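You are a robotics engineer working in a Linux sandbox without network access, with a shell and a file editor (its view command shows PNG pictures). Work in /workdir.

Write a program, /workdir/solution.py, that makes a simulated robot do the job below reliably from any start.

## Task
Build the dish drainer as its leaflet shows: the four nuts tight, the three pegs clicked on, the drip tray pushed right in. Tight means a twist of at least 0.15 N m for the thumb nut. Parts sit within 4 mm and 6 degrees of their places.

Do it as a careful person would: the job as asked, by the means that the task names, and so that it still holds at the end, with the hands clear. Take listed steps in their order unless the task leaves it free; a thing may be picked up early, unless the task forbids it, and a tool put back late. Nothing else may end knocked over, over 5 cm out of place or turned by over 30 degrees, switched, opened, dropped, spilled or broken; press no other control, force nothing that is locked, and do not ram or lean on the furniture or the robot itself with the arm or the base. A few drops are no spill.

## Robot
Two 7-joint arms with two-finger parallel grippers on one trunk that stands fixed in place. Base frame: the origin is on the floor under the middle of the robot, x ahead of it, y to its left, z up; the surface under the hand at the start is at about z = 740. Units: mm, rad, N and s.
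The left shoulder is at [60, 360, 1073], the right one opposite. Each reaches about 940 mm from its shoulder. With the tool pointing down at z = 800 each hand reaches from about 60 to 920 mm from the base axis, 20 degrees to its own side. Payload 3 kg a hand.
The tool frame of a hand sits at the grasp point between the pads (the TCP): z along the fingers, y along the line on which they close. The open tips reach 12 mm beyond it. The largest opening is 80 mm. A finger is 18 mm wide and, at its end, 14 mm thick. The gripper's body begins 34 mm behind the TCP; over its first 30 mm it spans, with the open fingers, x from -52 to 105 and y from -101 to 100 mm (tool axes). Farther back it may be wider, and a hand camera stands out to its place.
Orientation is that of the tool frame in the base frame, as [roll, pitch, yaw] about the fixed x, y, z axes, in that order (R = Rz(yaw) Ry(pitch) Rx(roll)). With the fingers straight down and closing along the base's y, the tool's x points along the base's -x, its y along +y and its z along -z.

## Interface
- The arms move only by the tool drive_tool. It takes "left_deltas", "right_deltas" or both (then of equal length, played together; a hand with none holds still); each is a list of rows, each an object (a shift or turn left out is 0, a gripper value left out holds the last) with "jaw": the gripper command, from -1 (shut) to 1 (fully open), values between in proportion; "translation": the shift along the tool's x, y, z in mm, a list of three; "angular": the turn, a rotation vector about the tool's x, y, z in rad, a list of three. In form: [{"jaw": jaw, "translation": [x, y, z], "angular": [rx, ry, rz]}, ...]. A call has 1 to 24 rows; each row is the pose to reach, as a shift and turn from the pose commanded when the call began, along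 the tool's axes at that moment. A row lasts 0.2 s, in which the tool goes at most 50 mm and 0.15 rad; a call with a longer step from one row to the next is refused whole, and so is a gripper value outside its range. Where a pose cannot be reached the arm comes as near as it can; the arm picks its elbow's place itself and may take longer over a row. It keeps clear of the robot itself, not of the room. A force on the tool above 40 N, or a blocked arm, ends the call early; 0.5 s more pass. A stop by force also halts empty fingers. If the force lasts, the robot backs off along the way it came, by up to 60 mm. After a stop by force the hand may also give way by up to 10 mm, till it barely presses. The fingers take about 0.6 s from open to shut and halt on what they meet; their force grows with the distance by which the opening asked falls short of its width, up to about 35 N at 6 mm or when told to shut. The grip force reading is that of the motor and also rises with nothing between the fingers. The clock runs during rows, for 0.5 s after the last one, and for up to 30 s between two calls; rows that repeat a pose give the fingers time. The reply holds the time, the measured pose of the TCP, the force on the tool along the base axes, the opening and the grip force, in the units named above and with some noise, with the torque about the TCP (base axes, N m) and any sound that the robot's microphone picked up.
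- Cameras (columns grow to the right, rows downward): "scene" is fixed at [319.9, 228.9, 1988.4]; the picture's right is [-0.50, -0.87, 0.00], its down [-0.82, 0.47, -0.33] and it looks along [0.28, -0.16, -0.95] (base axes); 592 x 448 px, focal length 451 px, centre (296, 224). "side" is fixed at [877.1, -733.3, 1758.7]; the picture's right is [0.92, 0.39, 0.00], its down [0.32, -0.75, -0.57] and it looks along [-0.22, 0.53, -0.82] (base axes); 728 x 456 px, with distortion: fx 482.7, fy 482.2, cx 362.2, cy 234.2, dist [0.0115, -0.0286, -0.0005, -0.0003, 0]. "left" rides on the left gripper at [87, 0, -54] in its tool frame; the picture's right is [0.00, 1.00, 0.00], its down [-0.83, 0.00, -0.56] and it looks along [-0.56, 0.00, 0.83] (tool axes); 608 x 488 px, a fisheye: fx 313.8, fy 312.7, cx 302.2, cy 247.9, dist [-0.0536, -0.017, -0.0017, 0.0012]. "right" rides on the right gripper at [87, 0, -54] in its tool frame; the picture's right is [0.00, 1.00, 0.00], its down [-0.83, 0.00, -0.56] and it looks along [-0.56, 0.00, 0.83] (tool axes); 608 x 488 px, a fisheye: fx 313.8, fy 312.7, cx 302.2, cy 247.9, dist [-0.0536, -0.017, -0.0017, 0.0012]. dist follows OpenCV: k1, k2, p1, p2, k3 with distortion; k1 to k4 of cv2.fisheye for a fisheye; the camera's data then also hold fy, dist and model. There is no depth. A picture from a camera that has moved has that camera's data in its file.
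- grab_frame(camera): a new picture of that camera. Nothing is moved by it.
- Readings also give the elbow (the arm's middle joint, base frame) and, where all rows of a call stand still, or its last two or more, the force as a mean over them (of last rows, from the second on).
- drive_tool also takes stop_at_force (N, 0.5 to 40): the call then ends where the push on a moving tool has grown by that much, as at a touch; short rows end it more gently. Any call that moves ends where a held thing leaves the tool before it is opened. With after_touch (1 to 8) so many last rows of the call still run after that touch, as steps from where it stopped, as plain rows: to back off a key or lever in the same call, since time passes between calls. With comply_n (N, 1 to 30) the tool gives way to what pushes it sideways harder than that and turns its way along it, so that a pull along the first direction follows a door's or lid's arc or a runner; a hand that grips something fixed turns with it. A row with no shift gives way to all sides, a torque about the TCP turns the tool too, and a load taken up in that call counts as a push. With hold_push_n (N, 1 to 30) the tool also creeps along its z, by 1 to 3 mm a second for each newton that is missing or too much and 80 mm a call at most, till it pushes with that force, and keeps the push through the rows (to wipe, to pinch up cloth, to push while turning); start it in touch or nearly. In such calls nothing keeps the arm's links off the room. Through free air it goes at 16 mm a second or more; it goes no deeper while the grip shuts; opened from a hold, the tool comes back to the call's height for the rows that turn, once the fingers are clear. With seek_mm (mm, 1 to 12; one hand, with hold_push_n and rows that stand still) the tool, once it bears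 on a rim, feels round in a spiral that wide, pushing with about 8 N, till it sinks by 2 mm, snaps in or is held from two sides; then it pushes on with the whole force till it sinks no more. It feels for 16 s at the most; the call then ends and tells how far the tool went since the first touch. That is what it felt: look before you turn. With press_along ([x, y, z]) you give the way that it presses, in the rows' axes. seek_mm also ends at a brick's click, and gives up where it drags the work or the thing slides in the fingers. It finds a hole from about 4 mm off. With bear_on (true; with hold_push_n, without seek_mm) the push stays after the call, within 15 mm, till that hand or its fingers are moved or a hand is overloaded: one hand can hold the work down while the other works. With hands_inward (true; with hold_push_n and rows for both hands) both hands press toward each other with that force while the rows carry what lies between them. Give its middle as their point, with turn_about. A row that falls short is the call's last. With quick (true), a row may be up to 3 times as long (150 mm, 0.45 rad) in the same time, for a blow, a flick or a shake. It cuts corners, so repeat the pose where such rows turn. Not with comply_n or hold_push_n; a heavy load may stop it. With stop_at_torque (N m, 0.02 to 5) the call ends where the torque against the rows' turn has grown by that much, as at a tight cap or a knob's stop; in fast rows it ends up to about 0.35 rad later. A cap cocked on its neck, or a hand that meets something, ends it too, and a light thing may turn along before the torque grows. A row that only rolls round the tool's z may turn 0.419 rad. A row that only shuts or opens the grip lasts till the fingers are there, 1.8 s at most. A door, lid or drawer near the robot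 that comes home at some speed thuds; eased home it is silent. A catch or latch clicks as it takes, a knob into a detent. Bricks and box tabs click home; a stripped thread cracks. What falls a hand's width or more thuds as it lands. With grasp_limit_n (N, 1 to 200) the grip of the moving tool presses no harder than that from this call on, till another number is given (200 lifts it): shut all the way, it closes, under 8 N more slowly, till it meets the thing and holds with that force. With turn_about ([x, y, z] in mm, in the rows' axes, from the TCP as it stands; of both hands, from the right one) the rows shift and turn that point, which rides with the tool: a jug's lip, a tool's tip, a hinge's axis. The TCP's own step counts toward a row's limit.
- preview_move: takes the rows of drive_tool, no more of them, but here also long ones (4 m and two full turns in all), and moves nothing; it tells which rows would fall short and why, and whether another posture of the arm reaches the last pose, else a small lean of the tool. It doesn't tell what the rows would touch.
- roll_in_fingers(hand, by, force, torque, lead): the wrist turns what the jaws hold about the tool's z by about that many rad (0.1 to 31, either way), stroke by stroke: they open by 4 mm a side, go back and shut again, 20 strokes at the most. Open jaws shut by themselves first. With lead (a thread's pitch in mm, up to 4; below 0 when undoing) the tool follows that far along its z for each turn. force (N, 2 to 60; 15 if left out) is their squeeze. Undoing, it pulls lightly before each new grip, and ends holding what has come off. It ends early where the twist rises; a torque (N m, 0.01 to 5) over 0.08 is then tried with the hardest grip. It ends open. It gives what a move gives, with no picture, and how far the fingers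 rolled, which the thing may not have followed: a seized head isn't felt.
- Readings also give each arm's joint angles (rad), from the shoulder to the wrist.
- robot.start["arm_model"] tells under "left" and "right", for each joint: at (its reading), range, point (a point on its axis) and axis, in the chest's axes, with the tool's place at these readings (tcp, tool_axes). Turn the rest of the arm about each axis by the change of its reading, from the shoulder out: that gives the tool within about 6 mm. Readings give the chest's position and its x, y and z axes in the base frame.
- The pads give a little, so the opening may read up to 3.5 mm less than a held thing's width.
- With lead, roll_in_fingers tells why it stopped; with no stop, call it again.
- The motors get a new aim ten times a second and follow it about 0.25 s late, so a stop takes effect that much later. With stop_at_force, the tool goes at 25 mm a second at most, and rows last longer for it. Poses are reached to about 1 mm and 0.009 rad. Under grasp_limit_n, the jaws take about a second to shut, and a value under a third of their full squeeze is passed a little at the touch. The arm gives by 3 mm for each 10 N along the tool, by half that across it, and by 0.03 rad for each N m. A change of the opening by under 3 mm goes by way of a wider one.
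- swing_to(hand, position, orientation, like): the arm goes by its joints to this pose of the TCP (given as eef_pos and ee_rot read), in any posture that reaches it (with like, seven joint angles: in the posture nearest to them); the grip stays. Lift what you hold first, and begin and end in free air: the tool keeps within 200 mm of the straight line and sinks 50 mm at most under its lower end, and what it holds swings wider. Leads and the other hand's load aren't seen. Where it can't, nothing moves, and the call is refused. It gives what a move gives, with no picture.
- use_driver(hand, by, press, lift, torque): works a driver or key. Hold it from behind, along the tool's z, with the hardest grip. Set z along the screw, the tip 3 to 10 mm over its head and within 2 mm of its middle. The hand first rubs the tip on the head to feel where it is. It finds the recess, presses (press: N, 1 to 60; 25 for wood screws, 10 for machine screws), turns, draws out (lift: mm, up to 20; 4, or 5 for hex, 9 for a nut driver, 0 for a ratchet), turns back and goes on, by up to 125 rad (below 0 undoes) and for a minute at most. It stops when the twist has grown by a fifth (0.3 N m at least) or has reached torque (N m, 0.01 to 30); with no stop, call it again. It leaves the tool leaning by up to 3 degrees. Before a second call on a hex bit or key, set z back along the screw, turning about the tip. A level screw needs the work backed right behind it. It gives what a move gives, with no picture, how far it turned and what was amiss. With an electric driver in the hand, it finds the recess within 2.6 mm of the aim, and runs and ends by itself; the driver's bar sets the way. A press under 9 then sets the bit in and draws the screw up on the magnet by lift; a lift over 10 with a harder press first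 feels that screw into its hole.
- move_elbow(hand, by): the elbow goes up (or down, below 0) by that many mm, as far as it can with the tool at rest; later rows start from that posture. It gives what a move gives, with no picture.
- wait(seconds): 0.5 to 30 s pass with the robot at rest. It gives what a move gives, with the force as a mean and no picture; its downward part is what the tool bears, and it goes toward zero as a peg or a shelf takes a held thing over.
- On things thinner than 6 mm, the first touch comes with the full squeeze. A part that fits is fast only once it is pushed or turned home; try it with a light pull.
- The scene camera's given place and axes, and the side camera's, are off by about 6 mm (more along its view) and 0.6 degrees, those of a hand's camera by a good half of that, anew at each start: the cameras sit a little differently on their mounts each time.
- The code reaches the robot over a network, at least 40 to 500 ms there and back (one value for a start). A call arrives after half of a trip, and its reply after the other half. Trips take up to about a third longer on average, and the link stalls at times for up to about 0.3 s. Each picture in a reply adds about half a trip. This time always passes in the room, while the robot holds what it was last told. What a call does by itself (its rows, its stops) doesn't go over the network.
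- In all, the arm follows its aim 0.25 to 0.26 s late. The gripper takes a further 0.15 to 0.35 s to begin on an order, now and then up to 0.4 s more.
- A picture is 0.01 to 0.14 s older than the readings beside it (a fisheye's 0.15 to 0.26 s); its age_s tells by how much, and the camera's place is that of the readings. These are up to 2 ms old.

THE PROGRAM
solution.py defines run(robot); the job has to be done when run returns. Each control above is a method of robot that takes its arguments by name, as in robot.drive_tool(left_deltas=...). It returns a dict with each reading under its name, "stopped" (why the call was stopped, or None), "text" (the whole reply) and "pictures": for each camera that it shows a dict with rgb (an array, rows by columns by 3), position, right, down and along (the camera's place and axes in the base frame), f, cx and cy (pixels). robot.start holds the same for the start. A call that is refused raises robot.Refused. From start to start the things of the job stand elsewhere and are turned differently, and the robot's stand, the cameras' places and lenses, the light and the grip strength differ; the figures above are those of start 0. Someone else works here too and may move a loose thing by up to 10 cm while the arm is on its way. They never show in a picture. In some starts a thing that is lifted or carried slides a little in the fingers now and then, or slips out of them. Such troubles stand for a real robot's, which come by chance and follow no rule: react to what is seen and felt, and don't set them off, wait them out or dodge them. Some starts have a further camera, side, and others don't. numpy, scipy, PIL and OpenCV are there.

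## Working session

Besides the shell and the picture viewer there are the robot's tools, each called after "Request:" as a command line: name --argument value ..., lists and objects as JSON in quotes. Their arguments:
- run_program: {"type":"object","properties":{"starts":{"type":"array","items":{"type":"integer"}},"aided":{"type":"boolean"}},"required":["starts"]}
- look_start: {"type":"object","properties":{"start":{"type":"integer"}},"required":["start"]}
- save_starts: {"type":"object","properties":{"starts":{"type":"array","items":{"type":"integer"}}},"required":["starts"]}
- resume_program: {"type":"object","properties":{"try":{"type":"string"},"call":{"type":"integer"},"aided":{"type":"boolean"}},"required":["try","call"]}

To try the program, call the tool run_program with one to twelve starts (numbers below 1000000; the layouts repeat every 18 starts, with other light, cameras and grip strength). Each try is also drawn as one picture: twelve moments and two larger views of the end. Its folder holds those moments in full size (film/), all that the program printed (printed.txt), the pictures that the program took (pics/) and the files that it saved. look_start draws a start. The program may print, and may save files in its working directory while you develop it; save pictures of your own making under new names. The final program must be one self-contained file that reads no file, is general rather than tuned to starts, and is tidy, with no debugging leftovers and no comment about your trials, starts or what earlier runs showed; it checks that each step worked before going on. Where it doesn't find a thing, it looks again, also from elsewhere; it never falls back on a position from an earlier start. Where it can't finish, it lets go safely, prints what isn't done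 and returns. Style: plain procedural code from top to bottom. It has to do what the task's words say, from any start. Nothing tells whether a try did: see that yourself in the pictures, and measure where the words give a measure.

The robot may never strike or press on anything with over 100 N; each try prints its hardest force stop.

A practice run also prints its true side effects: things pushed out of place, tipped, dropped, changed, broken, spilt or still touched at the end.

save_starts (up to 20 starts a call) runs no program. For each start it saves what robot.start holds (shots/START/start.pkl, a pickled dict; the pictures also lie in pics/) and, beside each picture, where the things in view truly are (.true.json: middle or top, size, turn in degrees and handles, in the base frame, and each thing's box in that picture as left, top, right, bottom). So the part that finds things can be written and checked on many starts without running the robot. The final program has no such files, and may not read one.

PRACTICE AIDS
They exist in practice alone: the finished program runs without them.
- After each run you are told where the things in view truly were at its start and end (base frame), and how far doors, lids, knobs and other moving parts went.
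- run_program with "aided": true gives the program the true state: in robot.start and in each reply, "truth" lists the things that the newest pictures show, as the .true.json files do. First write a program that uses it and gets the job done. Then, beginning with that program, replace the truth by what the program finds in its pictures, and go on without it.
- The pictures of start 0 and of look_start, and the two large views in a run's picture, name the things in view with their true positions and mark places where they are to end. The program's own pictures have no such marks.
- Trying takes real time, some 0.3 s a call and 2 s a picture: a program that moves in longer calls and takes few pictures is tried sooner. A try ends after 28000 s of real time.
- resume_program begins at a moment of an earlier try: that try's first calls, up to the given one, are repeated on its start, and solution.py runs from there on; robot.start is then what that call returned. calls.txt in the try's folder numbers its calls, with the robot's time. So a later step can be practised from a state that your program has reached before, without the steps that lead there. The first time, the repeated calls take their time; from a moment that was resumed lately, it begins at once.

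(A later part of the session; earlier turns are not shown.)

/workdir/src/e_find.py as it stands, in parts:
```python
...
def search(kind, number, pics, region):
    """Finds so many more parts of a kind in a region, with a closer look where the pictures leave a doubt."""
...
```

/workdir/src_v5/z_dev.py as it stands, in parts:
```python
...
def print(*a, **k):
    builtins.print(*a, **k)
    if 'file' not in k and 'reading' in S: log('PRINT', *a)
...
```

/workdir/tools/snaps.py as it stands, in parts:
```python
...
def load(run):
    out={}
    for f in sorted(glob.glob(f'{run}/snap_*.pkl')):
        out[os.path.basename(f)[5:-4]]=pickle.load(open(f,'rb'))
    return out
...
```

View /workdir/runs/034_start2008/film.png

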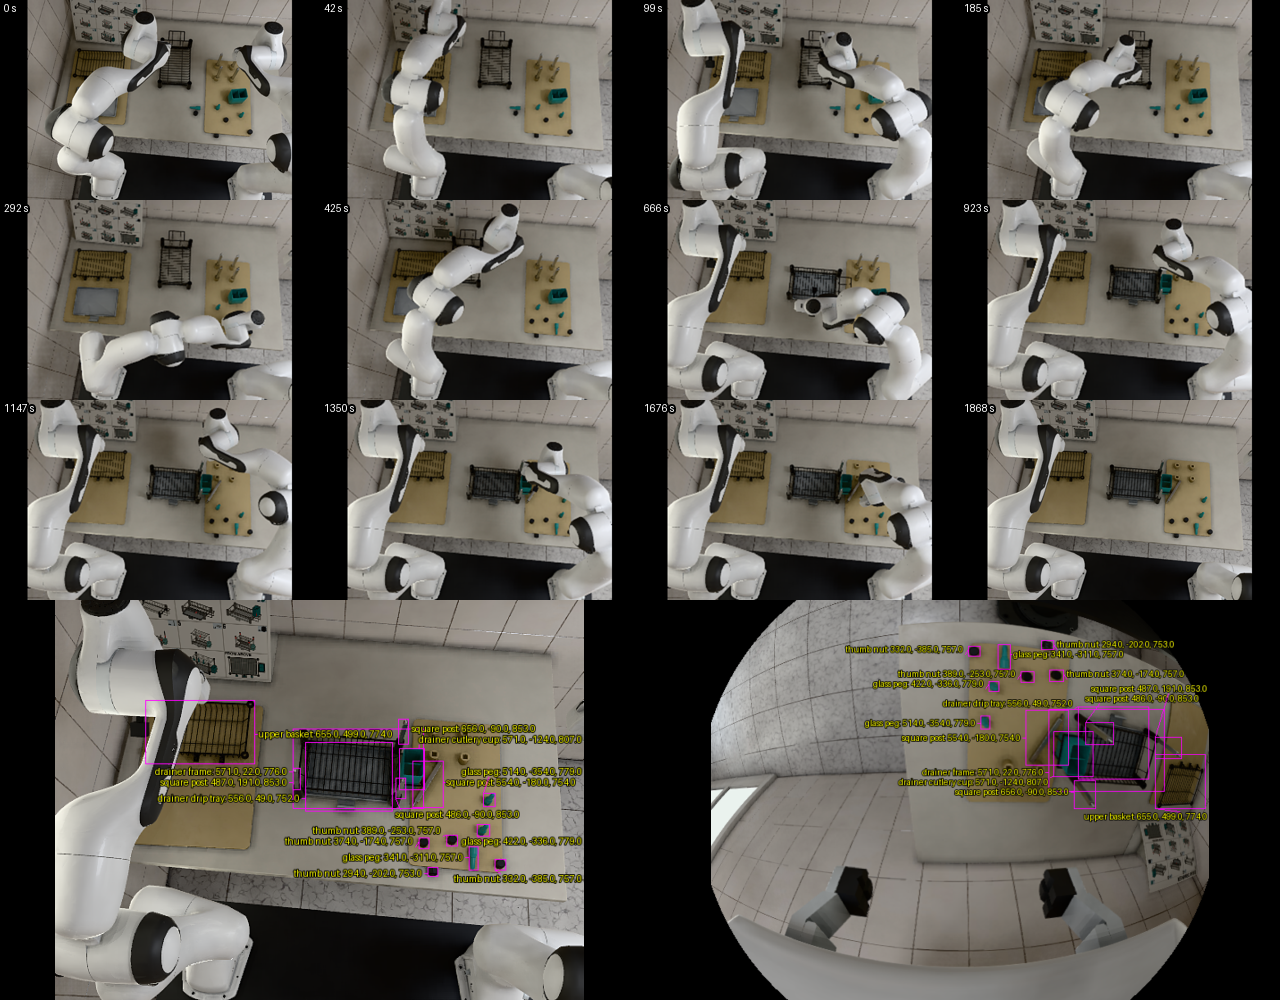

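```bash
cd /workdir && cat > /tmp/t24.py <<'E'
import glob,re,pickle,os
rows=[]
for d in sorted(glob.glob('/workdir/runs/03[0-4]_*')):
    if not os.path.exists(d+'/calls.log'): continue
    L=open(d+'/calls.log').read().split('\n'); D=open(d+'/dev.log').read()
    out=[d[-13:]]; F=0
    for kind in ('frame','basket'):
        m=re.search(r'#(\d+)  closed (\w+) %s .*? w ([\d.]+).*\n(?:.*\n)*?.*#(\d+)  regard .*? r\[(.*?)\]'%kind,D)
        if not m: continue
        n=int(m.group(1)); h=m.group(2)
        r=pickle.load(open(d+'/shot_%04d.pkl'%int(m.group(4)),'rb'))['read']
        ws=[re.search(r' w ([\d.]+)',l).group(1) for l in L if l and n<=int(re.search(r'#(\d+)',l).group(1))<=n+6]
        F=F or r[h+'_finger_force']
        out+=[kind,h[0],'F',r[h+'_finger_force'],'tilt',m.group(5).split()[0],'M',r[h+'_moment'][:2],'w',' '.join(ws[:5]),'|']
    rows.append((F,out))
for F,o in sorted(rows): print(*o)
E
python3 /tmp/t24.py | cut -c1-200; sed -n '75,125p' src/c_see.py
```

```text
034_start2003 frame r F 21.1 tilt 23.8 M [0.6, 0.17] w 3.7 12.9 13.0 13.0 13.3 | basket l F 20.6 tilt 1.3 M [-0.1, 0.43] w 3.1 3.2 4.0 4.0 4.1 |
033_start1003 frame r F 23.0 tilt -24.5 M [-0.68, -0.11] w 3.9 13.0 13.1 13.0 13.4 | basket l F 22.7 tilt 0.8 M [-0.21, 0.37] w 3.0 2.9 2.9 2.9 2.9 |
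033_start1006 frame r F 23.0 tilt -23.8 M [0.66, 0.15] w 3.9 12.5 13.0 13.1 13.1 | basket l F 21.9 tilt 0.7 M [-0.12, 0.4] w 3.0 3.4 3.4 3.4 3.4 |
034_start2006 frame r F 23.0 tilt -24.5 M [-0.66, 0.03] w 3.9 12.9 13.2 13.2 13.9 |
s/030_start55 frame r F 23.2 tilt -21.8 M [-0.67, 0.11] w 3.8 12.2 12.0 12.2 12.2 | basket l F 22.8 tilt 0.7 M [-0.13, 0.35] w 2.8 3.1 3.1 3.1 3.1 |
034_start2004 frame r F 24.0 tilt -21.1 M [-0.62, -0.36] w 4.1 11.6 11.7 11.6 11.9 |
033_start1011 frame r F 24.1 tilt 18.2 M [0.6, 0.28] w 3.7 10.1 10.4 10.4 10.7 |
034_start2001 frame r F 24.1 tilt 18.5 M [0.61, 0.28] w 3.6 10.1 10.8 10.8 11.1 |
034_start2008 frame l F 24.3 tilt -21.1 M [0.63, 0.02] w 4.1 11.6 25.8 25.8 23.9 |
033_start1005 frame r F 25.8 tilt 15.6 M [-0.64, 0.24] w 4.2 9.5 9.6 9.6 9.7 | basket l F 26.0 tilt 0. M [-0.14, 0.43] w 3.1 3.0 3.0 3.0 3.0 |
033_start1000 frame l F 26.1 tilt -15.8 M [0.69, 0.0] w 3.7 9.6 9.7 9.7 10.2 | basket l F 26.2 tilt 0.3 M [-0.15, 0.39] w 2.8 2.8 2.8 2.8 2.8 |
034_start2007 frame l F 26.7 tilt 20.1 M [0.71, 0.01] w 3.9 11.2 11.5 11.6 4.2 |
034_start2000 frame r F 30.2 tilt -14.6 M [-0.68, -0.26] w 4.0 9.0 9.3 9.2 9.3 |
034_start2011 frame r F 31.4 tilt -14.2 M [-0.79, -0.15] w 4.0 8.6 9.0 9.0 9.1 | basket l F 31.3 tilt -0.2 M [-0.18, 0.35] w 2.9 2.9 2.9 2.9 2.9 |
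s/032_start59 basket l F 31.4 tilt -0.1 M [-0.09, 0.39] w 3.1 3.1 3.1 3.1 3.1 |
s/031_start59 frame r F 32.3 tilt 8.8 M [0.71, 0.22] w 4.0 6.9 7.2 7.2 7.4 |
s/031_start57 frame r F 32.8 tilt 7.8 M [0.66, 0.3] w 3.9 6.1 6.9 7.1 7.1 | basket l F 33.1 tilt -0. M [-0.17, 0.4] w 2.9 2.9 2.9 2.9 2.9 |
s/031_start64 frame l F 33.4 tilt -7.6 M [0.71, 0.02] w 3.7 6.5 6.9 6.9 7.6 | basket l F 33.3 tilt -0.2 M [-0.12, 0.4] w 2.7 2.7 2.7 2.7 2.7 |
s/030_start41 frame r F 33.7 tilt 6. M [0.69, 0.2] w 3.7 6.2 6.2 6.5 4.4 | basket l F 34.3 tilt -0.1 M [-0.08, 0.47] w 3.2 3.2 3.2 3.2 3.2 |
s/030_start51 frame r F 33.8 tilt 6.7 M [-0.71, 0.21] w 3.9 6.0 7.0 6.9 4.2 | basket l F 33.7 tilt -0.1 M [-0.09, 0.43] w 3.0 3.0 3.0 3.0 3.0 |
s/030_start54 frame r F 34.4 tilt -10.6 M [-0.73, -0.08] w 3.7 7.6 8.0 7.9 7.9 |
033_start1001 frame r F 35.0 tilt -9.3 M [-0.78, 0.1] w 3.5 7.0 7.4 7.8 4.2 | basket l F 34.8 tilt -0.1 M [-0.1, 0.41] w 2.8 2.8 2.8 2.8 2.8 |
034_start2002 frame r F 35.1 tilt 5.1 M [0.6, -0.34] w 4.0 5.8 5.8 6.2 6.2 |
034_start2005 frame l F 35.2 tilt 8.6 M [0.77, -0.06] w 3.8 7.1 7.2 7.2 4.3 | basket l F 35.0 tilt -0.1 M [-0.1, 0.42] w 2.7 2.7 33.0 0.0 80.4 |
033_start1008 frame r F 36.0 tilt -7.8 M [-0.8, -0.05] w 3.7 6.6 6.9 6.8 6.8 | basket l F 36.3 tilt -0. M [-0.1, 0.4] w 3.2 3.2 3.2 3.2 3.2 |
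s/030_start56 frame r F 37.2 tilt -7.4 M [-0.76, -0.29] w 3.9 6.5 6.5 6.5 7.0 |
s/030_start44 frame r F 37.3 tilt -5.8 M [-0.83, 0.03] w 3.6 5.9 6.6 6.6 6.6 | basket l F 38.0 tilt -0.1 M [-0.12, 0.37] w 3.0 3.0 3.0 3.0 3.0 |
033_start1002 frame r F 38.2 tilt 0.1 M [0.68, -0.31] w 3.7 4.2 4.3 4.4 4.2 | basket l F 38.2 tilt -0.1 M [-0.11, 0.42] w 2.8 2.8 2.8 2.8 2.8 |
033_start1009 frame r F 38.2 tilt -5.7 M [-0.74, 0.14] w 3.8 5.8 6.5 6.3 4.1 | basket l F 38.0 tilt -0.2 M [-0.18, 0.4] w 2.9 2.9 2.9 2.9 2.9 |
033_start1004 frame r F 39.6 tilt -1.3 M [0.76, -0.01] w 3.5 3.4 3.5 3.7 3.7 | basket l F 39.7 tilt -0.1 M [-0.19, 0.4] w 2.7 2.7 2.7 2.7 2.7 |
034_start2010 frame r F 39.6 tilt -0.9 M [0.69, -0.3] w 3.8 3.9 3.8 3.8 3.9 |
033_start1010 frame r F 40.4 tilt -1.8 M [-0.74, -0.27] w 3.6 4.9 4.8 5.0 3.9 | basket l F 41.0 tilt -0.3 M [-0.16, 0.43] w 2.6 2.6 2.6 2.6 2.6 |
033_start1007 frame r F 42.8 tilt 0.6 M [-0.84, -0.19] w 3.4 3.8 4.0 4.0 4.3 | basket l F 43.1 tilt -0.3 M [-0.12, 0.41] w 2.7 2.7 2.7 2.7 2.7 |
s/031_start60 frame r F 44.9 tilt 1.3 M [-0.72, -0.41] w 3.8 3.7 3.4 3.4 3.4 | basket l F 45.6 tilt -0. M [-0.09, 0.4] w 3.1 3.1 3.1 3.1 3.1 |
034_start2009 frame r F 45.5 tilt 1.2 M [-0.77, 0.11] w 3.4 3.4 3.6 3.4 3.4 | basket l F 44.9 tilt -0.2 M [-0.11, 0.39] w 2.7 2.7 33.1 0.0 80.0 |
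    u, _, vt = np.linalg.svd(np.array([pic['right'], pic['down'], pic['along']], float))
    return framed(pic['position'], u @ vt)


def picture(hand):
    return prepared(hand, S['robot'].grab_frame(camera=hand)['pictures'][hand], opening(hand))


def prepared(hand, pic, width):
    """A hand camera's picture with the tool's pose, its colour cues, and the part of it that shows the room."""
    pic = dict(pic, hand=hand, axes=camera_pose(pic)[:3, :3].T, tool=camera_pose(pic) @ inv(S['camera'][hand]))
    smooth = cv2.GaussianBlur(pic['rgb'].astype(np.float32), (0, 0), 0.6)
    red, green, blue = cv2.split(smooth)
    light = smooth.max(2)
    level = max(np.percentile(light[60:-110, 100:-100], 80), 30)
    pic['dark'] = 1 - light / level
    pic['teal'] = ((green + blue) / 2 - red) / level
    pic['blue'] = np.log((blue + 5) / (red + 5))
    pic['tan'] = -pic['blue']
    pic['slate'] = np.dstack([pic['blue'], 0.2 * light / level])
    pic['any'] = smooth / level
    free = np.zeros(light.shape, np.uint8)
    cv2.circle(free, (round(pic['cx']), round(pic['cy'])), round(0.98 * pic['f']), 255, -1)
    free[outline(pic, finger_pieces(width) + [block(-20, 20, -102, 102, -45, -33)], pic['tool'], 8)[1] > 0] = 0
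    free[round(pic['cy'] + 0.66 * pic['f']):] = 0
    margin = 2 if S['calibrated'] else 16
    pic['free'] = cv2.erode(free, np.ones((2 * margin + 1,) * 2, np.uint8), borderValue=0)
    return pic


def unhidden(pics, subject):
    """The pictures without the places where another thing stands in front of this one."""
    result = []
    for pic in pics:
        camera, hidden = eye(pic)[0], np.zeros_like(pic['free'])
        for thing in S['things']:
            if thing is S['load'] and thing is not subject:
                thing = dict(thing, pose=pic['tool'] @ inv(thing['grip']))
            nearer = np.linalg.norm(middle(thing) - camera) < np.linalg.norm(middle(subject) - camera)
            if thing is not subject and nearer and not thing.get('lost') and shows(pic, points_of([thing])).any():
                hidden |= outline(pic, SHAPES[thing['kind']], thing['pose'], 8)[1]
        result.append(dict(pic, free=pic['free'] & ~cv2.dilate(hidden, np.ones((5, 5), np.uint8))))
    return result


def shows(pic, points):
    return sample(pic['free'], project(pic, points)) > 250


# ---------------------------------------------------------------- fitting a part's outline to pictures
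```

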